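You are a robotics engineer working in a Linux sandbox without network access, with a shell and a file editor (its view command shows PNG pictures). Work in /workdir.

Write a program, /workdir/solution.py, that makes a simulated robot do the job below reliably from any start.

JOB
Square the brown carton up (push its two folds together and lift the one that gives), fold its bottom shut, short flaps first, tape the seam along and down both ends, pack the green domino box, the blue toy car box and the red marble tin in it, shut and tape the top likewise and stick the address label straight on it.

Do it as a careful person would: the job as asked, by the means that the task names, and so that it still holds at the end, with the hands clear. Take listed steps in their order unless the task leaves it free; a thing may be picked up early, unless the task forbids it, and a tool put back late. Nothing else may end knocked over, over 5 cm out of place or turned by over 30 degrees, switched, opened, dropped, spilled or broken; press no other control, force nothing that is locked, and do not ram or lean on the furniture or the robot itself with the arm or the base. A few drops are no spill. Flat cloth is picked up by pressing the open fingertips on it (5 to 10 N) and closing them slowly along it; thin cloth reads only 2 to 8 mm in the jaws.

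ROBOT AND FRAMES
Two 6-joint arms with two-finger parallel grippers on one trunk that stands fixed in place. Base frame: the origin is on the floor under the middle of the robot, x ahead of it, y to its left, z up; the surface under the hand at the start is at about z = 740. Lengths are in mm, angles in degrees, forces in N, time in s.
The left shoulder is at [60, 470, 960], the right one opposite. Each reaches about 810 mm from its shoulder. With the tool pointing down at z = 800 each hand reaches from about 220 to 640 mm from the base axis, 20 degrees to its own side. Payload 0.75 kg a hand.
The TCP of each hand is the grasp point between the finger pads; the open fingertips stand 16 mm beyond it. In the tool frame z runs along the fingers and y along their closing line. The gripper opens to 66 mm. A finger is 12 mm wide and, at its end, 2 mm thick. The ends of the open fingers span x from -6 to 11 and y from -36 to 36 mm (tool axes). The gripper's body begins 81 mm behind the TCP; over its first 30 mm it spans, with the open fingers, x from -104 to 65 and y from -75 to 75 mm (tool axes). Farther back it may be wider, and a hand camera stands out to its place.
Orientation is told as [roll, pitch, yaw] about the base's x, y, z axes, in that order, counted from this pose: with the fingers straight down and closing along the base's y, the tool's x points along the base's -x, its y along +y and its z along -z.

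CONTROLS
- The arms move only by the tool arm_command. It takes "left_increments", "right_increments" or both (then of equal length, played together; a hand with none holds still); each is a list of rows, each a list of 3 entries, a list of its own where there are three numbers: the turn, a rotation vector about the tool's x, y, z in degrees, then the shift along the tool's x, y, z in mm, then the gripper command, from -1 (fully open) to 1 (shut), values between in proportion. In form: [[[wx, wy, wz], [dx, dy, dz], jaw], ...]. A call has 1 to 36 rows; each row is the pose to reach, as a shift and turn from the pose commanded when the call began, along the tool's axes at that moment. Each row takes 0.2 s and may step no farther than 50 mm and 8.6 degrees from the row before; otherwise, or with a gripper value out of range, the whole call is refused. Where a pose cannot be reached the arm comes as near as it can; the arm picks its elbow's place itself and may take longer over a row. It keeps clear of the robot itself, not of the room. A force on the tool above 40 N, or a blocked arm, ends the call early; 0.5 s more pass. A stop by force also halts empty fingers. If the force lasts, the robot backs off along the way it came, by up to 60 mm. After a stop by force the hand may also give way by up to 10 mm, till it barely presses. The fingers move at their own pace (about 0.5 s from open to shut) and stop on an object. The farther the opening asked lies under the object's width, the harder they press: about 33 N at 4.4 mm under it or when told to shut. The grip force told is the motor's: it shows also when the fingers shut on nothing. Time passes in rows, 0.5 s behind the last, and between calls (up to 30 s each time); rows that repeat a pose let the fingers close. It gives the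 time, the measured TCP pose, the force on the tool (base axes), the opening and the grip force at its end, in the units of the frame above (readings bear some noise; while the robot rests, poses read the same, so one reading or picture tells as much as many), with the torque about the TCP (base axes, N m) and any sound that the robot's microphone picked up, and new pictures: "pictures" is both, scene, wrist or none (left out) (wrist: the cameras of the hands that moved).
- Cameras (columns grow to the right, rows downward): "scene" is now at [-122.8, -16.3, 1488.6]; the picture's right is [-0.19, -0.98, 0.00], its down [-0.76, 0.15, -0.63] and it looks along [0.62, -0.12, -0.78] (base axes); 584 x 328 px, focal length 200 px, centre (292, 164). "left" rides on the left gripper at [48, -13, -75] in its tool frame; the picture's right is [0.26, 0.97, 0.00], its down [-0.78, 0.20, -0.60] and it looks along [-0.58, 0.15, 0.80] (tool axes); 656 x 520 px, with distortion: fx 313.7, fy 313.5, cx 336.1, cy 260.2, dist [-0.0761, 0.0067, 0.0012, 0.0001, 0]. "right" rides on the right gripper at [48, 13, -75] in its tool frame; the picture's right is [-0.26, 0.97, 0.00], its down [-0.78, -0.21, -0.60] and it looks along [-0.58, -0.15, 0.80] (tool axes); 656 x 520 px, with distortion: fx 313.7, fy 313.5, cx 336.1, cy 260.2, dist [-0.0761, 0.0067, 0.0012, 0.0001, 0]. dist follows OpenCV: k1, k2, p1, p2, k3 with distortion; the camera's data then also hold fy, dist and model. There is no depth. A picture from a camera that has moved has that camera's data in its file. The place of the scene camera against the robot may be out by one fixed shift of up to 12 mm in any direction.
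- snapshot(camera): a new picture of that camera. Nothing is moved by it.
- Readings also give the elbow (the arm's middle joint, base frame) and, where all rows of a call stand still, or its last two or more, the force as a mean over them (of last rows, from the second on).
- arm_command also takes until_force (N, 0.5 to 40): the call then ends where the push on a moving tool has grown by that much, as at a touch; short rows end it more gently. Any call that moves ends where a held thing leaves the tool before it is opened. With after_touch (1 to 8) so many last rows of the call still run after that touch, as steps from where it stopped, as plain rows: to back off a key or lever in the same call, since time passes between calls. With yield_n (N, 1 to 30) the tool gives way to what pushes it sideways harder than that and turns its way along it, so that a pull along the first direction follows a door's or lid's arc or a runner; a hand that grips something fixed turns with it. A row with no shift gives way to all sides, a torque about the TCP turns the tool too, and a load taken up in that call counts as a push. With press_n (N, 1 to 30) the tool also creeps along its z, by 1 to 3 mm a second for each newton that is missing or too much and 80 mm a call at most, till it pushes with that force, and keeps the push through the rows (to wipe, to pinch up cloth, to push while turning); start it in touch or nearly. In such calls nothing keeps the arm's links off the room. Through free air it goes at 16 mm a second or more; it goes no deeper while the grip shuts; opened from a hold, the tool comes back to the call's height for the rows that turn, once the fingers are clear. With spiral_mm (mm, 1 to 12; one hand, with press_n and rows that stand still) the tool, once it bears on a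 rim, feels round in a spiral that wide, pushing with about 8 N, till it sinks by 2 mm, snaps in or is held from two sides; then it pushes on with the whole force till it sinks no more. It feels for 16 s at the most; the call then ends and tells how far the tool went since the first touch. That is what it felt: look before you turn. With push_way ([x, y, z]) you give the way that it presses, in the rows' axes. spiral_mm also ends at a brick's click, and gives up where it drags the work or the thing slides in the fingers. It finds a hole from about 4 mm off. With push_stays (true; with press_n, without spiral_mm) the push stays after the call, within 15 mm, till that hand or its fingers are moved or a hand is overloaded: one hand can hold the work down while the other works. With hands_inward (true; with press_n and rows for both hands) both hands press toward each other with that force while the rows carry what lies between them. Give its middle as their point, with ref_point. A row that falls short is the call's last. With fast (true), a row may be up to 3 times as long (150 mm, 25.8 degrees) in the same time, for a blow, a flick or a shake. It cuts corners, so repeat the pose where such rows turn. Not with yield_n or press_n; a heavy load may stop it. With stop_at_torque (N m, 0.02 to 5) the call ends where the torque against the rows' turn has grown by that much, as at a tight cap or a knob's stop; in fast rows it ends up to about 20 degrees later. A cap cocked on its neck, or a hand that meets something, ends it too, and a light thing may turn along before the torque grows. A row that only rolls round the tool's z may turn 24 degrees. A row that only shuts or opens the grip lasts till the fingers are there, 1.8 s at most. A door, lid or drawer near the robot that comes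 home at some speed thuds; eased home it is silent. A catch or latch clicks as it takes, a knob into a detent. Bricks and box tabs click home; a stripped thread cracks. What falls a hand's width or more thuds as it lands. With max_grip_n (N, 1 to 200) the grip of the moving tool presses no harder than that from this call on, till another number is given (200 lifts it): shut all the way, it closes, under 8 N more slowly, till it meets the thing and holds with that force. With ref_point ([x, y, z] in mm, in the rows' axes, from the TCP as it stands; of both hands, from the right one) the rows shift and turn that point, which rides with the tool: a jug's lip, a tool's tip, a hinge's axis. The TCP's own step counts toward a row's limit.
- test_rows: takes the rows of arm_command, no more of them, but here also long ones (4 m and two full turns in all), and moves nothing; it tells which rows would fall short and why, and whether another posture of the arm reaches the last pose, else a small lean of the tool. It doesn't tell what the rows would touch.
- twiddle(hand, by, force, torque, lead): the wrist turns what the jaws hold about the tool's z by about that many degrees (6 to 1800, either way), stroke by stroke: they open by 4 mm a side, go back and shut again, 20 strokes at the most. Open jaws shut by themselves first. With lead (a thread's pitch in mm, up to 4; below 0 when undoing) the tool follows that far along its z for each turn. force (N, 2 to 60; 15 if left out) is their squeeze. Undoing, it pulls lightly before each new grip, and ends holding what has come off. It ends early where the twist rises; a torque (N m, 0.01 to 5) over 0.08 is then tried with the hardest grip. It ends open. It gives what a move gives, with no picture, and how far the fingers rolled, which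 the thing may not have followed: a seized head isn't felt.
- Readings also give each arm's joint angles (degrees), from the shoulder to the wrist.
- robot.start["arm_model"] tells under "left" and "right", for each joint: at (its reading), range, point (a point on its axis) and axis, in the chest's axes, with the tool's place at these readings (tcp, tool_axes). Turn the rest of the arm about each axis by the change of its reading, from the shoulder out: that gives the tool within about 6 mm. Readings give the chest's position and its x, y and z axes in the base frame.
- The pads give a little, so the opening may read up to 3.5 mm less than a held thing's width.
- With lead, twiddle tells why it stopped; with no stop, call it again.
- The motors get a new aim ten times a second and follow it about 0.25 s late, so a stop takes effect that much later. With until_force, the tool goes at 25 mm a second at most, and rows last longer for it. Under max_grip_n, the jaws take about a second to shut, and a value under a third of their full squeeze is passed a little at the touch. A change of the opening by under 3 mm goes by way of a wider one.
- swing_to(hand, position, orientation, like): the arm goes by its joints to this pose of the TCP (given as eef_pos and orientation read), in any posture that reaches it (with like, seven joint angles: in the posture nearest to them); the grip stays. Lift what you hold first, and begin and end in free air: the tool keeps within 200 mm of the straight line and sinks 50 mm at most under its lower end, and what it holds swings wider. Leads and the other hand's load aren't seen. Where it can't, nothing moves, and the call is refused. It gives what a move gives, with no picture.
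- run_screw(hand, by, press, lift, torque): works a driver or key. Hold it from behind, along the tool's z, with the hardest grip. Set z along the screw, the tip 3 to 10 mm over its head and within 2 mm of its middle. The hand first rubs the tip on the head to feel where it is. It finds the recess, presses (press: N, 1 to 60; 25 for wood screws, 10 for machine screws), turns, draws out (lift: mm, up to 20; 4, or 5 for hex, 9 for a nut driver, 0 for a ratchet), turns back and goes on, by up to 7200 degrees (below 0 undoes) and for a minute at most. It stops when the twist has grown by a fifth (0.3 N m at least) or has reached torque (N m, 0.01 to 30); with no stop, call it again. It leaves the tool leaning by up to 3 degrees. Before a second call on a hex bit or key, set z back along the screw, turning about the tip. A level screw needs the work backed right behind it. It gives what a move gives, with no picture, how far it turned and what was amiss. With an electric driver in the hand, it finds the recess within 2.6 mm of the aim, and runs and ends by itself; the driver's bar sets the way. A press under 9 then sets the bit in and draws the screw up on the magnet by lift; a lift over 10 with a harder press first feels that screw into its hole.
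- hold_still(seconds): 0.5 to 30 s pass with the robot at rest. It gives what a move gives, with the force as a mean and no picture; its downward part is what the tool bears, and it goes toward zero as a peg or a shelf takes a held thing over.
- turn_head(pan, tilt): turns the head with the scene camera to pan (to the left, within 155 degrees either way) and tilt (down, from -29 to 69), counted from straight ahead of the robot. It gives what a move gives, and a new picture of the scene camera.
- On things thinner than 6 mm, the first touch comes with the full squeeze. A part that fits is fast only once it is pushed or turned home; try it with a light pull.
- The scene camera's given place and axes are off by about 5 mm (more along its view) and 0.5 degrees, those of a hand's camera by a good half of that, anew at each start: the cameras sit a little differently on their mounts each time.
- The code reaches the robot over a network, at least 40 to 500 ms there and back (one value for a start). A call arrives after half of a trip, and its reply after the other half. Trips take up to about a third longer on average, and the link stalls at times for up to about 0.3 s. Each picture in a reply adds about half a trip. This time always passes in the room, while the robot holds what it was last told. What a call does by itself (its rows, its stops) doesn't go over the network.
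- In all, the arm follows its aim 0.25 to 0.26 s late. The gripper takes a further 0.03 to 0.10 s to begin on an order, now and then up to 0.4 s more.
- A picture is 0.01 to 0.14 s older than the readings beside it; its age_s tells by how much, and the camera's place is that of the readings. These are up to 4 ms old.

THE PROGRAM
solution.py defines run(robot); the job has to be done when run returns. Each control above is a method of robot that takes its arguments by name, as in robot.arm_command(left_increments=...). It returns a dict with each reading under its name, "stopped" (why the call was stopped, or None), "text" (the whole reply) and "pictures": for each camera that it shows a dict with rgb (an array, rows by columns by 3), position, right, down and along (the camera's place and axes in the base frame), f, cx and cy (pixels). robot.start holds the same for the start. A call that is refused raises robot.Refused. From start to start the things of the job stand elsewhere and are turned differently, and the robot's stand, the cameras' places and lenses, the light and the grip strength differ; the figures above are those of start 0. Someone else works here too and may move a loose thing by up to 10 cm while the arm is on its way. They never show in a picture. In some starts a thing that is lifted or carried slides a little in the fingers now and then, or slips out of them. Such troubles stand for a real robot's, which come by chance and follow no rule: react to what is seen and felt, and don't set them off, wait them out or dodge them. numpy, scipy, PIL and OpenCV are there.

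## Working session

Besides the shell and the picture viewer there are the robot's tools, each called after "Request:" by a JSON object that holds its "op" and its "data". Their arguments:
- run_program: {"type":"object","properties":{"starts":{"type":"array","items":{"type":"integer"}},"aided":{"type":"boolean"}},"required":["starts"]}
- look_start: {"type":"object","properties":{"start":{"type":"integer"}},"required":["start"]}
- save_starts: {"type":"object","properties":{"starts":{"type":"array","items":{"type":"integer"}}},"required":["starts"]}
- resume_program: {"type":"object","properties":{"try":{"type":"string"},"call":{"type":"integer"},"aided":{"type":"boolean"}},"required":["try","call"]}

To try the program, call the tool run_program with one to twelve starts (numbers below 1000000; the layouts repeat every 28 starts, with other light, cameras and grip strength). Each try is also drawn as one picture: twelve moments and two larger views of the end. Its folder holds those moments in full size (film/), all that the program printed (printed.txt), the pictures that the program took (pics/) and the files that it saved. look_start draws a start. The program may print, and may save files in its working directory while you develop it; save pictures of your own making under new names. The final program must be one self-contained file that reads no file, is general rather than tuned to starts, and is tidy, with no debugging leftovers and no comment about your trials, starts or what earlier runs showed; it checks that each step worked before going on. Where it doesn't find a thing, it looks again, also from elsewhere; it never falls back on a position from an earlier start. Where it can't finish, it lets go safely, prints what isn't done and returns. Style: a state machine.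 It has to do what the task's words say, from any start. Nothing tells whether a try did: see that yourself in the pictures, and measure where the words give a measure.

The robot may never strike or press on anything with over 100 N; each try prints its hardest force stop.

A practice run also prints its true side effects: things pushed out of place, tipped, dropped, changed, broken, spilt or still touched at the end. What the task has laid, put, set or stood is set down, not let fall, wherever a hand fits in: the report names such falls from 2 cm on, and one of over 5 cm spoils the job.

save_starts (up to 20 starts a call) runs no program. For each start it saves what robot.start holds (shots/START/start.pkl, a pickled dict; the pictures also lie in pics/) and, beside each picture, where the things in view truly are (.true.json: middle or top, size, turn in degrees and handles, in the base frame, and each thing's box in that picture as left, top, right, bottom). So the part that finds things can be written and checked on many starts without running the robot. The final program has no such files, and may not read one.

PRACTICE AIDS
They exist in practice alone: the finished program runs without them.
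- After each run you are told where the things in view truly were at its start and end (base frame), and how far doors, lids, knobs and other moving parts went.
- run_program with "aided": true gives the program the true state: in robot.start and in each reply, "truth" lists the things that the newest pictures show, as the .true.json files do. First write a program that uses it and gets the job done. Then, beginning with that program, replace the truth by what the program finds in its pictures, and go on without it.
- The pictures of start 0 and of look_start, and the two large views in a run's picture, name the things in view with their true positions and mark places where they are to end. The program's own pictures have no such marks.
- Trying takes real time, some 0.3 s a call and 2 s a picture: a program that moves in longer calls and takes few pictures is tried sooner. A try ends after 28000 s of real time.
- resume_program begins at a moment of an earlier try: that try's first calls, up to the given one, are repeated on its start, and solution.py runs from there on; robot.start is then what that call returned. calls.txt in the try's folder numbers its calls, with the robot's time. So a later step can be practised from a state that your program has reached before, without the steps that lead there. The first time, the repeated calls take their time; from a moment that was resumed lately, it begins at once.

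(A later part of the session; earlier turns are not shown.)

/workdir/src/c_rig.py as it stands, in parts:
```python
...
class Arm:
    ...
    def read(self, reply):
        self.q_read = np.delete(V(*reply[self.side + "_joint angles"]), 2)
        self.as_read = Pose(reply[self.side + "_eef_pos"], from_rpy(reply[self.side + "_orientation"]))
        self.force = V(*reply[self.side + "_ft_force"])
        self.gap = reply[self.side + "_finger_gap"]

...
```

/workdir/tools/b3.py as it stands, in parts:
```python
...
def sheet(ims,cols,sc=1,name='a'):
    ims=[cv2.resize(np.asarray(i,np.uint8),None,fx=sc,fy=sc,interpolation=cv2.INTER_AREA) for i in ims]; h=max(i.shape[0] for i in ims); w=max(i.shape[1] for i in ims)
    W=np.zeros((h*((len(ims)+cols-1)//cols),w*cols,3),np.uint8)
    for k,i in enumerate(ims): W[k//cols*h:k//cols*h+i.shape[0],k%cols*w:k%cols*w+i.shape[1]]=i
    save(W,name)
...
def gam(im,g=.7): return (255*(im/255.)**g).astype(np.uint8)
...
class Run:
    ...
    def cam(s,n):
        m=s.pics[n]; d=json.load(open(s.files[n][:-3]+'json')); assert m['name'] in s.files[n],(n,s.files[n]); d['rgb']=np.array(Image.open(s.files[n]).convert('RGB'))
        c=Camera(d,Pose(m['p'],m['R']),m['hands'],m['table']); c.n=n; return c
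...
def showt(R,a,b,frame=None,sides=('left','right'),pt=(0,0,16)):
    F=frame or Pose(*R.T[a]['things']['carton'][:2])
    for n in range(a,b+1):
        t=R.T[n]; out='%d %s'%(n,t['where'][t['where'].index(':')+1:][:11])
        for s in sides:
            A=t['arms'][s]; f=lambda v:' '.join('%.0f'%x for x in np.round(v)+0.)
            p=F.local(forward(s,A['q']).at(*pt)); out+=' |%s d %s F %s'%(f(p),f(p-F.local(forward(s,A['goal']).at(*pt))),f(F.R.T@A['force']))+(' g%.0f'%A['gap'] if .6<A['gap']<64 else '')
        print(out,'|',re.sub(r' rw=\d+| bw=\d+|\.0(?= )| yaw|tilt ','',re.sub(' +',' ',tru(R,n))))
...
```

Request:
{"op": "run_program", "data": {"starts": [7,25,8,1,14,0], "aided": true}}

```text
start 7: the program ran to its end; ended at 436 s after 170 calls; force stops 0; side effects: none; picture: runs/066_start7/film.png
truly, at the start (base frame, mm): brown carton middle [426.0, -65.0, 742.0], turned -90.0 degrees; green domino box middle [370.0, 183.0, 758.0], turned 28.0 degrees; brown carton inside top [381.0, -65.0, 828.0], turned -90.0 degrees; blue toy car box middle [471.0, 357.0, 760.0], turned -71.0 degrees; red marble tin middle [294.0, -446.0, 766.0], turned -81.0 degrees; address label middle [579.0, 170.0, 815.0], turned -119.0 degrees; brown carton front bottom flap middle [332.0, -65.0, 742.0], turned to 0.0 degrees (shut 90.0, open 0.0); brown carton left bottom flap middle [336.0, -29.0, 749.0], turned to 0.0 degrees (shut 90.0, open 0.0); brown carton back bottom flap middle [332.0, -234.0, 752.0], turned to 0.0 degrees (shut 90.0, open 0.0); brown carton left wall middle [426.0, -30.0, 749.0], turned to 2.0 degrees (shut 90.0, open 0.0); brown carton back wall middle [425.0, -235.0, 752.0], turned to 178.0 degrees (shut 90.0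, open 0.0); brown carton front top flap middle [520.0, -65.0, 742.0], turned to 0.0 degrees (shut 90.0, open 0.0); brown carton left top flap middle [516.0, -30.0, 749.0], turned to 0.0 degrees (shut 90.0, open 0.0); brown carton back top flap middle [519.0, -235.0, 752.0], turned to 0.0 degrees (shut 90.0, open 0.0); label feeder middle [607.0, 154.0, 777.0], turned -119.0 degrees; red tape gun middle [521.0, -446.0, 769.0], turned -10.0 degrees
truly, at the end (base frame, mm): brown carton middle [427.0, -184.0, 742.0], turned -88.0 degrees; green domino box middle [370.0, 183.0, 758.0], turned 28.0 degrees; brown carton inside top [383.0, -185.0, 828.0], turned -88.0 degrees; blue toy car box middle [471.0, 357.0, 760.0], turned -71.0 degrees; red marble tin middle [294.0, -446.0, 766.0], turned -81.0 degrees; address label middle [579.0, 170.0, 815.0], turned -119.0 degrees; brown carton back wall middle [432.0, -329.0, 833.0], turned to 148.9 degrees (shut 90.0, open 0.0); brown carton back bottom flap middle [339.0, -332.0, 833.0], turned to 0.0 degrees (shut 90.0, open 0.0); brown carton back top flap middle [526.0, -326.0, 833.0], turned to 0.0 degrees (shut 90.0, open 0.0); brown carton right bottom flap middle [344.0, -380.0, 786.0], turned to -0.0 degrees (shut 90.0, open 0.0); brown carton right wall middle [434.0, -377.0, 786.0], turned to 31.1 degrees (shut 90.0, open 0.0); brown carton right top flap middle [524.0, -374.0, 786.0], turned to 0.3 degrees (shut 90.0, open 0.0); red tape gun middle [521.0, -446.0, 769.0], turned -10.0 degrees; brown carton left bottom flap middle [336.0, -139.0, 789.0], turned to 0.2 degrees (shut 90.0, open 0.0); brown carton left wall middle [426.0, -135.0, 789.0], turned to 31.1 degrees (shut 90.0, open 0.0); brown carton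 front bottom flap middle [334.0, -187.0, 742.0], turned to 0.0 degrees (shut 90.0, open 0.0)
truly, parts that move: brown carton front bottom flap turns from 90 (shut) to 0 (open) degrees: 0 at the start, 0 to 0.1 on the way, 0 at the end; brown carton left bottom flap turns from 90 (shut) to 0 (open) degrees: 0 at the start, 0 to 0.2 on the way, 0.2 at the end; brown carton back bottom flap turns from 90 (shut) to 0 (open) degrees: 0 at the start, 0 to 0 on the way, 0 at the end; brown carton left wall turns from 90 (shut) to 0 (open) degrees: 2 at the start, 2 to 89 on the way, 31.1 at the end; brown carton back wall turns from 90 (shut) to 0 (open) degrees: 178 at the start, 91 to 178 on the way, 148.9 at the end; brown carton front top flap turns from 90 (shut) to 0 (open) degrees: 0 at the start, 0 to 0.2 on the way, 0.1 at the end; brown carton left top flap turns from 90 (shut) to 0 (open) degrees: 0 at the start, 0 to 0.2 on the way, 0.2 at the end; brown carton back top flap turns from 90 (shut) to 0 (open) degrees: 0 at the start, 0 to 0 on the way, 0 at the end

start 25: the program ran to its end; ended at 400 s after 183 calls; force stops 0; side effects: none; picture: runs/066_start25/film.png
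truly, at the start (base frame, mm): green domino box middle [492.0, 203.0, 758.0], turned 16.0 degrees; brown carton inside top [460.0, -45.0, 828.0], turned -90.0 degrees; blue toy car box middle [572.0, 318.0, 760.0], turned 139.0 degrees; red marble tin middle [410.0, -420.0, 766.0], turned -90.0 degrees; address label middle [623.0, 190.0, 815.0], turned -90.0 degrees; brown carton back bottom flap middle [411.0, -215.0, 752.0], turned to 0.0 degrees (shut 90.0, open 0.0); brown carton front bottom flap middle [411.0, -45.0, 742.0], turned to 0.0 degrees (shut 90.0, open 0.0); brown carton left bottom flap middle [415.0, -10.0, 749.0], turned to 0.0 degrees (shut 90.0, open 0.0); brown carton back wall middle [505.0, -215.0, 752.0], turned to 178.0 degrees (shut 90.0, open 0.0); brown carton left wall middle [505.0, -10.0, 749.0], turned to 2.0 degrees (shut 90.0, open 0.0); brown carton back top flap middle [599.0, -215.0, 752.0], turned to 0.0 degrees (shut 90.0, open 0.0); brown carton front top flap middle [599.0, -45.0, 742.0], turned to 0.0 degrees (shut 90.0, open 0.0); brown carton left top flap middle [595.0, -10.0, 749.0], turned to 0.0 degrees (shut 90.0, open 0.0)
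truly, at the end (base frame, mm): brown carton middle [504.0, -113.0, 742.0], turned -91.0 degrees; green domino box middle [492.0, 203.0, 758.0], turned 16.0 degrees; brown carton inside top [459.0, -112.0, 828.0], turned -91.0 degrees; blue toy car box middle [572.0, 318.0, 760.0], turned 139.0 degrees; red marble tin middle [410.0, -420.0, 766.0], turned -90.0 degrees; address label middle [623.0, 190.0, 815.0], turned -90.0 degrees; brown carton back wall middle [501.0, -260.0, 831.0], turned to 149.8 degrees (shut 90.0, open 0.0); brown carton back bottom flap middle [407.0, -258.0, 831.0], turned to -0.0 degrees (shut 90.0, open 0.0); brown carton back top flap middle [595.0, -261.0, 831.0], turned to -0.0 degrees (shut 90.0, open 0.0); brown carton right wall middle [500.0, -307.0, 785.0], turned to 30.2 degrees (shut 90.0, open 0.0); brown carton right bottom flap middle [410.0, -305.0, 785.0], turned to -0.1 degrees (shut 90.0, open 0.0); brown carton right top flap middle [590.0, -309.0, 785.0], turned to -0.1 degrees (shut 90.0, open 0.0); red tape gun middle [569.0, -466.0, 769.0], turned 10.0 degrees; brown carton left wall middle [505.0, -65.0, 788.0], turned to 30.2 degrees (shut 90.0, open 0.0); brown carton left bottom flap middle [415.0, -64.0, 788.0], turned to 0.1 degrees (shut 90.0, open 0.0); brown carton front bottom flap middle [410.0, -111.0, 742.0], turned to 0.1 degrees (shut 90.0, open 0.0)
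truly, parts that move: brown carton back bottom flap turns from 90 (shut) to 0 (open) degrees: 0 at the start, 0 to 0 on the way, -0 at the end; brown carton front bottom flap turns from 90 (shut) to 0 (open) degrees: 0 at the start, 0 to 0.1 on the way, 0.1 at the end; brown carton left bottom flap turns from 90 (shut) to 0 (open) degrees: 0 at the start, 0 to 0.1 on the way, 0.1 at the end; brown carton back wall turns from 90 (shut) to 0 (open) degrees: 178 at the start, 89.7 to 178 on the way, 149.8 at the end; brown carton left wall turns from 90 (shut) to 0 (open) degrees: 2 at the start, 2 to 90.3 on the way, 30.2 at the end; brown carton back top flap turns from 90 (shut) to 0 (open) degrees: 0 at the start, 0 to 0 on the way, -0 at the end; brown carton front top flap turns from 90 (shut) to 0 (open) degrees: 0 at the start, 0 to 0.1 on the way, 0.1 at the end; brown carton left top flap turns from 90 (shut) to 0 (open) degrees: 0 at the start, 0 to 0.1 on the way, 0.1 at the end

start 8: the program ran to its end; ended at 417 s after 174 calls; force stops 0; side effects: none; picture: runs/066_start8/film.png
truly, at the start (base frame, mm): brown carton middle [384.0, -123.0, 742.0], turned -91.0 degrees; green domino box middle [378.0, 278.0, 758.0], turned -40.0 degrees; brown carton inside top [339.0, -123.0, 828.0], turned -91.0 degrees; blue toy car box middle [327.0, 170.0, 760.0], turned -7.0 degrees; red marble tin middle [260.0, -470.0, 766.0], turned -90.0 degrees; address label middle [473.0, 140.0, 815.0], turned -90.0 degrees; brown carton back wall middle [382.0, -293.0, 752.0], turned to 178.0 degrees (shut 90.0, open 0.0); brown carton back top flap middle [476.0, -294.0, 752.0], turned to 0.0 degrees (shut 90.0, open 0.0); brown carton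 back bottom flap middle [289.0, -292.0, 752.0], turned to 0.0 degrees (shut 90.0, open 0.0); label feeder middle [506.0, 140.0, 777.0], turned -90.0 degrees; brown carton front top flap middle [478.0, -124.0, 742.0], turned to 0.0 degrees (shut 90.0, open 0.0); brown carton left wall middle [384.0, -88.0, 749.0], turned to 2.0 degrees (shut 90.0, open 0.0); brown carton left top flap middle [474.0, -89.0, 749.0], turned to 0.0 degrees (shut 90.0, open 0.0); brown carton left bottom flap middle [294.0, -87.0, 749.0], turned to 0.0 degrees (shut 90.0, open 0.0); brown carton front bottom flap middle [290.0, -123.0, 742.0], turned to 0.0 degrees (shut 90.0, open 0.0); red tape gun middle [419.0, -516.0, 769.0], turned 10.0 degrees
truly, at the end (base frame, mm): brown carton middle [390.0, -206.0, 742.0], turned -92.0 degrees; green domino box middle [378.0, 278.0, 758.0], turned -40.0 degrees; brown carton inside top [346.0, -204.0, 828.0], turned -92.0 degrees; blue toy car box middle [327.0, 170.0, 760.0], turned -7.0 degrees; red marble tin middle [260.0, -470.0, 766.0], turned -90.0 degrees; address label middle [473.0, 140.0, 815.0], turned -90.0 degrees; brown carton back wall middle [386.0, -351.0, 834.0], turned to 148.6 degrees (shut 90.0, open 0.0); brown carton back bottom flap middle [292.0, -348.0, 834.0], turned to 0.1 degrees (shut 90.0, open 0.0); brown carton left bottom flap middle [302.0, -155.0, 790.0], turned to 0.0 degrees (shut 90.0, open 0.0); brown carton left wall middle [392.0, -157.0, 790.0], turned to 31.4 degrees (shut 90.0, open 0.0); brown carton back top flap middle [480.0, -353.0, 834.0], turned to 0.1 degrees (shut 90.0, open 0.0); brown carton right wall middle [384.0, -399.0, 786.0], turned to 31.4 degrees (shut 90.0, open 0.0); brown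 carton right bottom flap middle [294.0, -396.0, 786.0], turned to -0.0 degrees (shut 90.0, open 0.0); brown carton left top flap middle [481.0, -160.0, 790.0], turned to 0.0 degrees (shut 90.0, open 0.0); brown carton right top flap middle [474.0, -402.0, 786.0], turned to -0.0 degrees (shut 90.0, open 0.0); red tape gun middle [419.0, -516.0, 769.0], turned 10.0 degrees
truly, parts that move: brown carton back wall turns from 90 (shut) to 0 (open) degrees: 178 at the start, 90.9 to 178 on the way, 148.6 at the end; brown carton back top flap turns from 90 (shut) to 0 (open) degrees: 0 at the start, 0 to 0.1 on the way, 0.1 at the end; brown carton back bottom flap turns from 90 (shut) to 0 (open) degrees: 0 at the start, 0 to 0.1 on the way, 0.1 at the end; brown carton front top flap turns from 90 (shut) to 0 (open) degrees: 0 at the start, 0 to 0.1 on the way, 0.1 at the end; brown carton left wall turns from 90 (shut) to 0 (open) degrees: 2 at the start, 2 to 89.1 on the way, 31.4 at the end; brown carton left top flap turns from 90 (shut) to 0 (open) degrees: 0 at the start, 0 to 0 on the way, 0 at the end; brown carton left bottom flap turns from 90 (shut) to 0 (open) degrees: 0 at the start, 0 to 0 on the way, 0 at the end; brown carton front bottom flap turns from 90 (shut) to 0 (open) degrees: 0 at the start, 0 to 0.2 on the way, 0.2 at the end

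start 1: the program ran to its end; ended at 416 s after 180 calls; force stops 0; side effects: none; picture: runs/066_start1/film.png
truly, at the start (base frame, mm): green domino box middle [450.0, 150.0, 758.0], turned -3.0 degrees; brown carton inside top [460.0, -45.0, 828.0], turned -90.0 degrees; blue toy car box middle [471.0, 270.0, 760.0], turned -179.0 degrees; red marble tin middle [410.0, -420.0, 766.0], turned -90.0 degrees; address label middle [623.0, 190.0, 815.0], turned -90.0 degrees; brown carton left bottom flap middle [415.0, -10.0, 749.0], turned to 0.0 degrees (shut 90.0, open 0.0); brown carton left wall middle [505.0, -10.0, 749.0], turned to 2.0 degrees (shut 90.0, open 0.0); brown carton front bottom flap middle [411.0, -45.0, 742.0], turned to 0.0 degrees (shut 90.0, open 0.0); brown carton back bottom flap middle [411.0, -215.0, 752.0], turned to 0.0 degrees (shut 90.0, open 0.0); label feeder middle [656.0, 190.0, 777.0], turned -90.0 degrees; brown carton left top flap middle [595.0, -10.0, 749.0], turned to 0.0 degrees (shut 90.0, open 0.0); brown carton back wall middle [505.0, -215.0, 752.0], turned to 178.0 degrees (shut 90.0, open 0.0); brown carton front top flap middle [599.0, -45.0, 742.0], turned to 0.0 degrees (shut 90.0, open 0.0); brown carton back top flap middle [599.0, -215.0, 752.0], turned to 0.0 degrees (shut 90.0, open 0.0)
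truly, at the end (base frame, mm): brown carton middle [507.0, -115.0, 742.0], turned -89.0 degrees; green domino box middle [450.0, 150.0, 758.0], turned -3.0 degrees; brown carton inside top [462.0, -116.0, 828.0], turned -89.0 degrees; blue toy car box middle [471.0, 270.0, 760.0], turned -179.0 degrees; red marble tin middle [410.0, -421.0, 766.0], turned -90.0 degrees; address label middle [623.0, 190.0, 815.0], turned -90.0 degrees; brown carton back bottom flap middle [415.0, -264.0, 831.0], turned to 0.0 degrees (shut 90.0, open 0.0); brown carton back wall middle [509.0, -262.0, 831.0], turned to 149.8 degrees (shut 90.0, open 0.0); brown carton left bottom flap middle [416.0, -69.0, 788.0], turned to 0.1 degrees (shut 90.0, open 0.0); brown carton left wall middle [506.0, -68.0, 788.0], turned to 30.2 degrees (shut 90.0, open 0.0); brown carton right bottom flap middle [420.0, -311.0, 785.0], turned to -0.0 degrees (shut 90.0, open 0.0); brown carton back top flap middle [603.0, -261.0, 831.0], turned to 0.0 degrees (shut 90.0, open 0.0); brown carton right wall middle [510.0, -310.0, 785.0], turned to 30.2 degrees (shut 90.0, open 0.0); brown carton left top flap middle [596.0, -66.0, 788.0], turned to 0.1 degrees (shut 90.0, open 0.0); brown carton right top flap middle [600.0, -308.0, 785.0], turned to -0.1 degrees (shut 90.0, open 0.0); brown carton front bottom flap middle [413.0, -117.0, 742.0], turned to 0.3 degrees (shut 90.0, open 0.0)
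truly, parts that move: brown carton left bottom flap turns from 90 (shut) to 0 (open) degrees: 0 at the start, 0 to 0.1 on the way, 0.1 at the end; brown carton left wall turns from 90 (shut) to 0 (open) degrees: 2 at the start, 2 to 87.9 on the way, 30.2 at the end; brown carton front bottom flap turns from 90 (shut) to 0 (open) degrees: 0 at the start, 0 to 0.3 on the way, 0.3 at the end; brown carton back bottom flap turns from 90 (shut) to 0 (open) degrees: 0 at the start, 0 to 0 on the way, 0 at the end; brown carton left top flap turns from 90 (shut) to 0 (open) degrees: 0 at the start, 0 to 0.1 on the way, 0.1 at the end; brown carton back wall turns from 90 (shut) to 0 (open) degrees: 178 at the start, 92.1 to 178 on the way, 149.8 at the end; brown carton front top flap turns from 90 (shut) to 0 (open) degrees: 0 at the start, 0 to 0.1 on the way, 0.1 at the end; brown carton back top flap turns from 90 (shut) to 0 (open) degrees: 0 at the start, 0 to 0 on the way, 0 at the end

start 14: the program ran to its end; ended at 840 s after 362 calls; force stops 2, the hardest at 48 N; side effects: none; picture: runs/066_start14/film.png
truly, at the start (base frame, mm): brown carton middle [490.0, -50.0, 742.0], turned -94.0 degrees; green domino box middle [483.0, 123.0, 758.0], turned -5.0 degrees; brown carton inside top [445.0, -47.0, 828.0], turned -94.0 degrees; blue toy car box middle [452.0, 300.0, 760.0], turned 124.0 degrees; red marble tin middle [332.0, -470.0, 766.0], turned 20.0 degrees; address label middle [622.0, 224.0, 815.0], turned -73.0 degrees; brown carton back bottom flap middle [384.0, -212.0, 752.0], turned to 0.0 degrees (shut 90.0, open 0.0); brown carton front bottom flap middle [396.0, -43.0, 742.0], turned to 0.0 degrees (shut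 90.0, open 0.0); brown carton left bottom flap middle [403.0, -8.0, 749.0], turned to 0.0 degrees (shut 90.0, open 0.0); brown carton back wall middle [478.0, -219.0, 752.0], turned to 178.0 degrees (shut 90.0, open 0.0); brown carton left wall middle [492.0, -15.0, 749.0], turned to 2.0 degrees (shut 90.0, open 0.0); brown carton back top flap middle [571.0, -226.0, 752.0], turned to 0.0 degrees (shut 90.0, open 0.0); brown carton front top flap middle [583.0, -57.0, 742.0], turned to 0.0 degrees (shut 90.0, open 0.0); brown carton left top flap middle [582.0, -21.0, 749.0], turned to 0.0 degrees (shut 90.0, open 0.0); label feeder middle [653.0, 234.0, 777.0], turned -73.0 degrees
truly, at the end (base frame, mm): brown carton middle [404.0, -104.0, 792.0], turned 142.0 degrees; green domino box middle [398.0, -56.0, 765.0], turned -39.0 degrees; blue toy car box middle [461.0, -41.0, 767.0], turned -38.0 degrees; red marble tin middle [420.0, 36.0, 773.0], turned 28.0 degrees; address label middle [622.0, 224.0, 815.0], turned -73.0 degrees; brown carton right top flap middle [392.0, 16.0, 857.0], turned to 66.3 degrees (shut 90.0, open 0.0); brown carton back top flap middle [509.0, 33.0, 886.0], turned to 1.0 degrees (shut 90.0, open 0.0); brown carton right wall middle [361.0, 40.0, 792.0], turned to 89.3 degrees (shut 90.0, open 0.0); brown carton back wall middle [510.0, 34.0, 792.0], turned to 90.7 degrees (shut 90.0, open 0.0); brown carton right bottom flap middle [395.0, 14.0, 745.0], turned to 89.7 degrees (shut 90.0, open 0.0); brown carton back bottom flap middle [483.0, 0.0, 742.0], turned to 90.0 degrees (shut 90.0, open 0.0); brown carton front top flap middle [404.0, -103.0, 886.0], turned to 1.1 degrees (shut 90.0, open 0.0); brown carton left top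 flap middle [519.0, -85.0, 851.0], turned to 74.4 degrees (shut 90.0, open 0.0); brown carton left bottom flap middle [518.0, -84.0, 745.0], turned to 89.7 degrees (shut 90.0, open 0.0); label feeder middle [653.0, 234.0, 777.0], turned -73.0 degrees; brown carton left wall middle [552.0, -110.0, 792.0], turned to 89.3 degrees (shut 90.0, open 0.0)
truly, parts that move: brown carton back bottom flap turns from 90 (shut) to 0 (open) degrees: 0 at the start, 0 to 90.5 on the way, 90 at the end; brown carton front bottom flap turns from 90 (shut) to 0 (open) degrees: 0 at the start, 0 to 90.7 on the way, 90.2 at the end; brown carton left bottom flap turns from 90 (shut) to 0 (open) degrees: 0 at the start, 0 to 150.7 on the way, 89.7 at the end; brown carton back wall turns from 90 (shut) to 0 (open) degrees: 178 at the start, 45 to 178 on the way, 90.7 at the end; brown carton left wall turns from 90 (shut) to 0 (open) degrees: 2 at the start, 2 to 135 on the way, 89.3 at the end; brown carton back top flap turns from 90 (shut) to 0 (open) degrees: 0 at the start, -3.8 to 4.3 on the way, 1 at the end; brown carton front top flap turns from 90 (shut) to 0 (open) degrees: 0 at the start, -1.5 to 7 on the way, 1.1 at the end; brown carton left top flap turns from 90 (shut) to 0 (open) degrees: 0 at the start, 0 to 126.7 on the way, 74.4 at the end

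start 0: the program ran to its end; ended at 408 s after 183 calls; force stops 0; side effects: none; picture: runs/066_start0/film.png
truly, at the start (base frame, mm): brown carton middle [419.0, -63.0, 742.0], turned -74.0 degrees; green domino box middle [451.0, 163.0, 758.0], turned 131.0 degrees; brown carton inside top [376.0, -76.0, 828.0], turned -74.0 degrees; blue toy car box middle [504.0, 304.0, 760.0], turned 11.0 degrees; red marble tin middle [321.0, -396.0, 766.0], turned -101.0 degrees; address label middle [606.0, 181.0, 815.0], turned -103.0 degrees; brown carton back bottom flap middle [377.0, -253.0, 752.0], turned to 0.0 degrees (shut 90.0, open 0.0); brown carton back wall middle [467.0, -226.0, 752.0], turned to 178.0 degrees (shut 90.0, open 0.0); brown carton left wall middle [409.0, -30.0, 749.0], turned to 2.0 degrees (shut 90.0, open 0.0); brown carton left bottom flap middle [323.0, -55.0, 749.0], turned to 0.0 degrees (shut 90.0, open 0.0); brown carton front bottom flap middle [329.0, -90.0, 742.0], turned to 0.0 degrees (shut 90.0, open 0.0); brown carton left top flap middle [496.0, -4.0, 749.0], turned to 0.0 degrees (shut 90.0, open 0.0); brown carton back top flap middle [557.0, -200.0, 752.0], turned to 0.0 degrees (shut 90.0, open 0.0); brown carton front top flap middle [509.0, -37.0, 742.0], turned to 0.0 degrees (shut 90.0, open 0.0); label feeder middle [638.0, 174.0, 777.0], turned -103.0 degrees; red tape gun middle [549.0, -453.0, 769.0], turned -7.0 degrees
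truly, at the end (base frame, mm): green domino box middle [451.0, 163.0, 758.0], turned 131.0 degrees; brown carton inside top [409.0, -183.0, 828.0], turned -75.0 degrees; blue toy car box middle [504.0, 304.0, 760.0], turned 11.0 degrees; red marble tin middle [321.0, -396.0, 766.0], turned -101.0 degrees; address label middle [606.0, 181.0, 815.0], turned -103.0 degrees; brown carton back bottom flap middle [399.0, -336.0, 833.0], turned to 0.0 degrees (shut 90.0, open 0.0); brown carton back wall middle [490.0, -312.0, 833.0], turned to 149.0 degrees (shut 90.0, open 0.0); brown carton right bottom flap middle [415.0, -382.0, 786.0], turned to -0.0 degrees (shut 90.0, open 0.0); brown carton right wall middle [502.0, -359.0, 786.0], turned to 31.0 degrees (shut 90.0, open 0.0); brown carton back top flap middle [580.0, -288.0, 833.0], turned to 0.0 degrees (shut 90.0, open 0.0); red tape gun middle [549.0, -453.0, 769.0], turned -7.0 degrees; brown carton right top flap middle [589.0, -336.0, 786.0], turned to -0.0 degrees (shut 90.0, open 0.0); brown carton left bottom flap middle [353.0, -148.0, 789.0], turned to 0.1 degrees (shut 90.0, open 0.0); brown carton front bottom flap middle [362.0, -196.0, 742.0], turned to 0.1 degrees (shut 90.0, open 0.0); brown carton left wall middle [440.0, -125.0, 789.0], turned to 31.0 degrees (shut 90.0, open 0.0)
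truly, parts that move: brown carton back bottom flap turns from 90 (shut) to 0 (open) degrees: 0 at the start, 0 to 0 on the way, 0 at the end; brown carton back wall turns from 90 (shut) to 0 (open) degrees: 178 at the start, 91.5 to 178 on the way, 149 at the end; brown carton left wall turns from 90 (shut) to 0 (open) degrees: 2 at the start, 2 to 88.5 on the way, 31 at the end; brown carton left bottom flap turns from 90 (shut) to 0 (open) degrees: 0 at the start, 0 to 0.1 on the way, 0.1 at the end; brown carton front bottom flap turns from 90 (shut) to 0 (open) degrees: 0 at the start, 0 to 0.1 on the way, 0.1 at the end; brown carton left top flap turns from 90 (shut) to 0 (open) degrees: 0 at the start, 0 to 0.1 on the way, 0.1 at the end; brown carton back top flap turns from 90 (shut) to 0 (open) degrees: 0 at the start, 0 to 0 on the way, 0 at the end; brown carton front top flap turns from 90 (shut) to 0 (open) degrees: 0 at the start, 0 to 0.1 on the way, 0.1 at the end
```

```bash
cd /workdir; W=130 tools/log 066 7 | head -14; W=150 tools/log 066 14;  python3 - <<'E'
exec(open('tools/b3.py').read())
R=Run('066/7'); a=sorted(R.hist)[2]; showt(R,a+5,a+22)
E
```

```text
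00:09:50
-- 066_start7
#49 t134 == square [427 -65] -90 [2] | [426 -65 742] -90 lw=2
#65 t163 confirm carton q0.85 s0.73 d [-2 10 0] [0 0 -1] [86]
#78 t202 confirm carton q0.93 s0.87 d [-47 -5 0] [0 0 2] [25]
square: the carton does not stay square
#78 t202 == recover [422 -141] -88 [25] | [420 -141 742] -87 lw=24
#82 t210 == square [423 -142] -87 [24] | [420 -141 742] -87 lw=24
#111 t282 confirm carton q0.90 s0.76 d [-78 1 0] [0 0 -1] [31]
square: the carton does not stay square
#111 t282 == recover [426 -176] -88 [31] | [422 -173 742] -87 lw=31
#118 t300 == square [426 -176] -88 [31] | [422 -173 742] -87 lw=31
#142 t362 confirm carton q0.94 s0.69 d [-78 1 0] [0 0 0] [32]
square: the carton does not stay square
00:09:51
-- 066_start14
#49 t124 == square [501 -50] -94 [3] | [490 -50 742] -94 lw=2
#67 t154 confirm carton q0.83 s0.78 d [-6 10 0] [0 0 -2] [85]
#80 t190 confirm carton q0.89 s0.91 d [-66 0 0] [0 0 -1] [27]
square: the carton does not stay square
#80 t190 == recover [497 -107] -95 [27] | [486 -104 742] -95 lw=26 rt=1
#84 t197 == square [497 -106] -96 [27] | [486 -104 742] -95 lw=26 rt=1
#110 t258 == stand_up [495 -170] -94 [85] | [487 -172 742] -94 lw=86 rt=1
#113 t269 has_moved carton q0.80 s0.87 d [-1 9 0] [0 0 -1] [85]
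#125 t294 == fold_bottom_ends [428 -57] -91 [2 5 1 -1 1] | [331 -59 876] -91 bt=2 ft=-0 lw=90 rt=1
#138 t325 == fold_bottom_sides [424 -51] -39 [3 95 95 -1 2] | [355 -117 876] -40 bt=-1 ft=1 lb=95 lw=88 rb=96 rt=1
#152 t363 == hold_shut [426 -49] -41 [2 90 90 37 48] | [356 -115 876] -41 bb=46 fb=46 ft=2 lb=88 lw=89 rb=94 rt=1
#164 t391 confirm carton q0.88 s0.76 d [-2 -11 0] [0 0 -1] [2 90 90 90 90]
#164 t391 == fetch_gun [418 -56] -41 [2 90 90 90 90] | [350 -120 876] -41 bb=90 bt=-4 fb=91 ft=7 lb=98 lw=89 rb=95 rt=1
#175 t414 == tape [418 -56] -41 [2 90 90 90 90] | [350 -120 876] -41 bb=90 bt=-4 fb=91 ft=7 lb=98 lw=89 rb=95 rt=1
#177 t420 check_hold tape gun q0.58 s0.69 d [4 0 2] [0 -6 0] err [5 -6 5]
#195 t463 ! tape:1640 roll>move heard: snap, rip
#198 t469 ! tape:1643 roll>move heard: snap
#208 t497 == check_tape [418 -56] -41 [2 90 90 90 90] | [356 -111 876] -41 bb=90 bt=2 fb=90 ft=1 lb=93 lw=89 rb=95 rt=1
#213 t506 confirm carton q0.79 s0.91 d [0 12 0] [0 0 1] [2 90 90 90 90]
#217 t517 == turn_over [425 -47] -41 [2 90 90 90 90] | [356 -111 876] -41 bb=90 bt=2 fb=90 ft=1 lb=93 lw=89 rb=95 rt=1
#232 t562 == pack [425 -52] -36 [1 4 0 0 4] | [369 -128 792] 144 bb=90 bt=1 fb=90 lb=90 lw=89 rb=90 rt=1
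#234 t569 confirm domino box q1.00 s0.96 d [-3 9 0] [0 0 4] err [-9 -1 0]
#243 t584 check_hold domino box q1.00 s0.65 d [0 0 -1] [0 0 0] err [-9 -5 -2]
#253 t601 == check_packed [425 -52] -36 [1 4 0 0 4] | [369 -128 792] 144 bb=90 bt=1 fb=90 lb=90 lw=89 rb=90 rt=1
#256 t604 confirm carton q0.72 s0.86 d [5 4 0] [0 0 -1] [0 5 4 -5 8]
#256 t604 == pack [431 -52] -37 [0 5 4 -5 8] | [369 -128 792] 144 bb=90 bt=1 fb=90 lb=90 lw=89 rb=90 rt=1
#269 t633 check_hold toy car box q0.95 s0.80 d [-1 0 -3] [0 2 0] err [-10 -6 5]
#281 t653 == check_packed [431 -52] -37 [0 5 4 -5 8] | [367 -130 792] 144 bb=90 bt=1 fb=90 lb=90 lw=89 rb=90 rt=1
#284 t656 == pack [429 -54] -37 [0 6 4 -5 7] | [367 -130 792] 144 bb=90 bt=1 fb=90 lb=90 lw=89 rb=90 rt=1
#297 t683 check_hold marble tin q1.00 s0.81 d [0 0 -1] [0 0 0] err [-9 -5 2]
#307 t699 == check_packed [429 -54] -37 [0 6 4 -5 7] | [367 -131 792] 144 bb=90 bt=1 fb=90 ft=-2 lb=90 lw=89 rb=90 rt=1
#312 t705 == fold_top [427 -59] -35 [-1 1 0 -15 4] | [367 -131 792] 144 bb=90 bt=1 fb=90 ft=-2 lb=90 lw=89 rb=90 rt=1
#323 t739 ! fold_top:1556 fold_long>approach stopped in row 3 (right hand): the force on the tool passed its limit at 48 N
fold_top: stopped in row 3 (right hand): the force on the tool passed its limit at 48 N
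#323 t739 == recover [427 -59] -35 [-1 95 95 -15 4] | [349 -136 796] 138 tilt 85 bb=90 bt=1 fb=90 ft=2 lb=90 lt=71 lw=89 rb=90 rt=114
#334 t760 confirm carton q0.81 s0.92 d [2 -11 0] [0 0 -7] [-1 95 90 -1 3]
#334 t760 == fold_top [422 -69] -41 [-1 95 90 -1 3] | [355 -137 792] 138 bb=90 bt=1 fb=90 ft=1 lb=90 lt=71 lw=89 rb=90 rt=66
#350 t806 ! fold_top:1556 fold_long>press stopped in row 3 (right hand): the force on the tool passed its limit at 47 N
fold_top: stopped in row 3 (right hand): the force on the tool passed its limit at 47 N
#350 t806 == recover [422 -69] -41 [-1 95 95 -1 3] | [398 -110 792] 140 bb=90 bt=1 fb=90 ft=1 lb=90 lt=75 lw=89 rb=90 rt=95
#361 t827 confirm carton q0.85 s0.91 d [10 58 0] [0 0 4] [0 100 92 0 4]
#361 t827 == fold_top [468 -32] -37 [0 100 92 0 4] | [404 -104 792] 142 bb=90 bt=1 fb=90 ft=1 lb=90 lt=74 lw=89 rb=90 rt=66
fold_top: the right hand cannot reach [631. -137. 904.]
#362 t840 == recover [468 -32] -37 [0 100 92 0 4] | [404 -104 792] 142 bb=90 bt=1 fb=90 ft=1 lb=90 lt=74 lw=89 rb=90 rt=66
#362 t840 end
54 1390 move>r |-129 3 3 d -3 3 3 F -11 -8 7 |256 0 10 d 0 0 -1 F 0 -4 3 | [426 -64 742] -90 0 lw=2
55 1391 press> |-125 1 2 d 1 1 3 F -31 -2 5 |254 1 10 d -2 1 -1 F 28 -4 3 | [426 -62 742] -90 0 lw=2
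56 1393 lift>m |-124 2 3 d 0 2 3 F -33 -7 3 |253 2 34 d -1 2 2 F 26 -3 -1 | [427 -63 742] -90 0 lw=10
57 1393 lift>m |-120 3 2 d 0 3 3 F -27 -7 2 |251 2 61 d -2 2 5 F 19 -2 0 | [427 -67 742] -90 0 lw=19
58 1393 lift>m |-115 4 3 d -1 4 3 F -23 -7 5 |248 2 81 d -3 2 6 F 13 -1 -1 | [428 -73 742] -90 0 lw=27
59 1393 lift>m |-101 -3 3 d 5 -3 1 F -11 -4 1 |243 0 98 d -6 0 4 F 7 -1 -2 | [423 -87 742] -89 0 lw=37
60 1393 lift>p |-101 -3 3 d 5 -3 1 F -11 -4 1 |243 0 98 d -6 0 4 F 7 -1 -2 | [423 -87 742] -89 0 lw=37
61 1394 lift>m |-91 -4 5 d 5 -4 0 F 0 4 -2 |240 0 116 d -5 0 4 F 4 -1 -3 | [422 -97 743] -89 0 lw=44
62 1394 lift>m |-68 -3 9 d 3 -3 -2 F -8 -5 2 |234 0 144 d -3 0 4 F 3 0 -4 | [ 423 -121 748] -89 1 lw=57
63 1394 lift>m |-42 -1 9 d 0 -1 -3 F -1 1 0 |226 0 163 d -2 0 4 F 3 -1 -3 | [ 424 -146 748] -89 1 lw=71
64 1394 lift>m |-3 0 10 d -2 0 -4 F -7 -5 1 |219 0 173 d -1 0 4 F 3 -1 -3 | [ 425 -184 749] -89 1 lw=88
65 1394 lift>p |-3 0 10 d -2 0 -4 F -7 -5 1 |219 0 173 d -1 0 4 F 3 -1 -3 | [ 425 -185 749] -89 1 lw=89
66 1395 press> |-2 1 11 d -1 1 -4 F -6 -6 2 |219 0 173 d -1 0 5 F 0 -1 0 | [ 427 -185 750] -89 2 lw=89
67 1396 move>r |-85 0 125 d 0 0 0 F 5 6 -4 |219 -1 173 d -1 -1 5 F 0 1 1 | [ 420 -141 742] -87 0 lw=24
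68 1397 park>t |-532 13 307 d 0 1 2 F -1 1 0 |220 -1 172 d -1 -1 4 F -1 0 0 | [ 420 -141 742] -87 0 lw=24
69 1400 bend>m |-532 13 307 d 0 1 2 F 0 0 1 |159 -4 155 d 1 -4 -8 F 3 -6 -1 | [ 420 -141 742] -87 0 lw=24
70 1401 bend>m |-532 13 307 d 0 1 2 F -1 1 0 |93 -2 117 d 2 -2 -6 F 5 -5 0 | [ 420 -141 742] -87 0 lw=24
71 1402 bend>m |-532 12 306 d 0 0 2 F 1 0 0 |210 0 168 d 0 0 0 F -2 7 0 | [ 420 -141 742] -87 0 lw=24
```

```bash
cd /workdir; python3 - <<'E'
exec(open('tools/b3.py').read())
R=Run('066/14'); showt(R,313,324); showt(R,340,350)
sheet([gam(R.cam(n).rgb)[:520,-656:] if R.pics[n]['name']!='scene' else gam(R.cam(n).rgb)[30:550,250:906] for n in R.pics if 307<n<352][:9],3,.75); print([(n,R.pics[n]['name']) for n in R.pics if 307<n<352])
E
```

```text
313 1550 approa |-150 64 150 d 1 -1 -1 F 0 -1 0 |55 -164 353 d 0 -1 1 F 0 2 0 | [ 367 -131 792] 144 90 bb=90 bt=1 ft=-2 lb=90 lw=89 rb=90 rt=1
314 1550 approa |-151 64 150 d 0 -1 -1 F 1 -1 -1 |193 20 148 d 0 0 -1 F -2 -4 -3 | [ 367 -131 792] 144 90 bb=90 bt=1 ft=-2 lb=90 lw=89 rb=90 rt=1
315 1550 approa |-151 64 150 d 0 -1 -1 F 1 -1 -1 |193 20 148 d 0 0 -1 F -2 -4 -3 | [ 367 -131 792] 144 90 bb=90 bt=1 ft=-2 lb=90 lw=89 rb=90 rt=1
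316 1551 move>r |-75 65 113 d 3 0 5 F -4 3 6 |112 19 106 d 7 -1 5 F 3 1 7 | [ 367 -131 792] 144 90 bb=90 bt=1 ft=-2 lb=90 lt=86 lw=89 rb=90 rt=83
317 1552 move>r |-75 65 99 d 2 0 1 F -1 1 6 |113 21 76 d 0 1 4 F -4 -7 6 | [ 367 -131 792] 144 90 bb=90 bt=1 ft=-2 lb=90 lt=123 lw=89 rb=90 rt=103
318 1553 pinch_ |-75 66 98 d 2 1 0 F -1 1 6 |110 24 74 d -8 4 5 F -8 -13 7 g38 | [ 374 -134 792] 145 90 bb=90 bt=1 ft=-2 lb=90 lt=127 lw=89 rb=90 rt=105
319 1553 pinch_ |-74 66 98 d 2 1 0 F -1 0 6 |110 24 74 d -1 4 5 F 4 13 -2 g41 | [ 375 -135 792] 145 90 bb=90 bt=1 ft=-2 lb=90 lt=126 lw=89 rb=90 rt=106
320 1553 pinch_ |-74 66 99 d 3 1 1 F 0 0 6 |158 19 168 d 0 -1 -1 F -5 -11 -2 g41 | [ 373 -135 792] 144 90 bb=90 bt=1 ft=-1 lb=90 lt=72 lw=89 rb=90 rt=106
321 1554 grip>r |-74 66 98 d 2 1 0 F -1 0 5 g48 |159 19 168 d 1 -1 -1 F -5 -10 -2 g41 | [ 373 -135 792] 144 90 bb=90 bt=1 ft=-1 lb=90 lt=72 lw=89 rb=90 rt=106
322 1556 fold_l |-74 66 97 d 2 1 -1 F -1 0 4 g48 |-55 -104 189 d 5 11 30 F 3 -2 20 | [ 349 -136 796] 138 84 bb=90 bt=1 ft=3 lb=90 lt=71 lw=89 rb=90 rt=114
323 1556 fold_l |-74 66 96 d 2 1 -2 F -1 0 1 g48 |-55 -105 189 d 5 10 30 F 3 -2 4 | [ 349 -136 796] 138 85 bb=90 bt=1 ft=2 lb=90 lt=71 lw=89 rb=90 rt=114
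324 1775 back_o |-95 63 188 d 2 -2 14 F 1 0 -2 g48 |-54 -105 189 d 0 0 0 F 1 0 0 | [ 355 -137 792] 138 90 bb=90 bt=1 ft=1 lb=90 lt=71 lw=89 rb=90 rt=66
340 1550 approa |-150 64 154 d 1 -1 3 F 1 -1 -2 |193 20 147 d 0 0 -2 F 2 5 -1 | [ 355 -137 792] 138 90 bb=90 bt=1 ft=1 lb=90 lt=71 lw=89 rb=90 rt=66
341 1551 move>r |-74 64 121 d 4 -1 13 F -5 0 4 |107 20 103 d 2 0 2 F 1 0 5 | [ 355 -137 792] 138 90 bb=90 bt=1 ft=1 lb=90 lt=90 lw=89 rb=90 rt=74
342 1552 move>r |-72 64 107 d 4 -1 9 F -2 1 4 |112 21 74 d -1 1 3 F -2 -1 5 | [ 355 -137 792] 138 90 bb=90 bt=1 ft=1 lb=90 lt=124 lw=89 rb=90 rt=92
343 1553 pinch_ |-72 65 106 d 4 0 8 F -3 -1 4 |110 24 74 d -8 4 5 F -5 -11 7 g39 | [ 361 -140 792] 138 90 bb=90 bt=1 ft=1 lb=90 lt=127 lw=89 rb=90 rt=93
344 1553 pinch_ |-72 65 107 d 5 0 9 F -3 0 4 |110 23 73 d -2 3 4 F 2 11 1 g42 | [ 361 -141 792] 138 90 bb=90 bt=1 ft=1 lb=90 lt=126 lw=89 rb=90 rt=93
345 1553 pinch_ |-72 66 106 d 5 1 8 F -2 0 4 |159 20 168 d 1 0 -1 F -4 -11 -2 g40 | [ 360 -141 792] 138 90 bb=90 bt=1 ft=1 lb=90 lt=75 lw=89 rb=90 rt=93
346 1554 grip>r |-72 65 106 d 5 0 8 F 0 1 4 g48 |159 20 169 d 1 0 0 F -4 -8 -2 g40 | [ 360 -141 792] 138 90 bb=90 bt=1 ft=1 lb=90 lt=75 lw=89 rb=90 rt=93
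347 1556 fold_l |-72 65 106 d 5 0 8 F 1 -1 4 g48 |-60 -115 159 d 0 0 0 F 1 0 -1 | [ 360 -141 792] 138 90 bb=90 bt=1 ft=1 lb=90 lt=75 lw=89 rb=90 rt=94
348 1556 fold_l |-72 65 106 d 5 0 8 F 1 -1 4 g48 |-60 -115 159 d 0 0 0 F 1 0 -1 | [ 360 -141 792] 138 90 bb=90 bt=1 ft=1 lb=90 lt=75 lw=89 rb=90 rt=94
349 1556 fold_l |-67 108 105 d 10 43 7 F 0 23 3 g52 |-61 -44 103 d -1 -8 0 F 1 -29 19 | [ 398 -110 792] 140 90 bb=90 bt=1 ft=1 lb=90 lt=75 lw=89 rb=90 rt=95
350 1556 fold_l |-66 110 105 d 11 45 7 F 1 2 1 g49 |-61 -44 102 d -1 -8 -1 F 2 -4 5 | [ 398 -110 792] 140 90 bb=90 bt=1 ft=1 lb=90 lt=75 lw=89 rb=90 rt=95
[(309, 'left'), (311, 'right'), (312, 'scene'), (315, 'scene'), (331, 'left'), (333, 'right'), (334, 'scene'), (340, 'scene'), (348, 'scene')]
```

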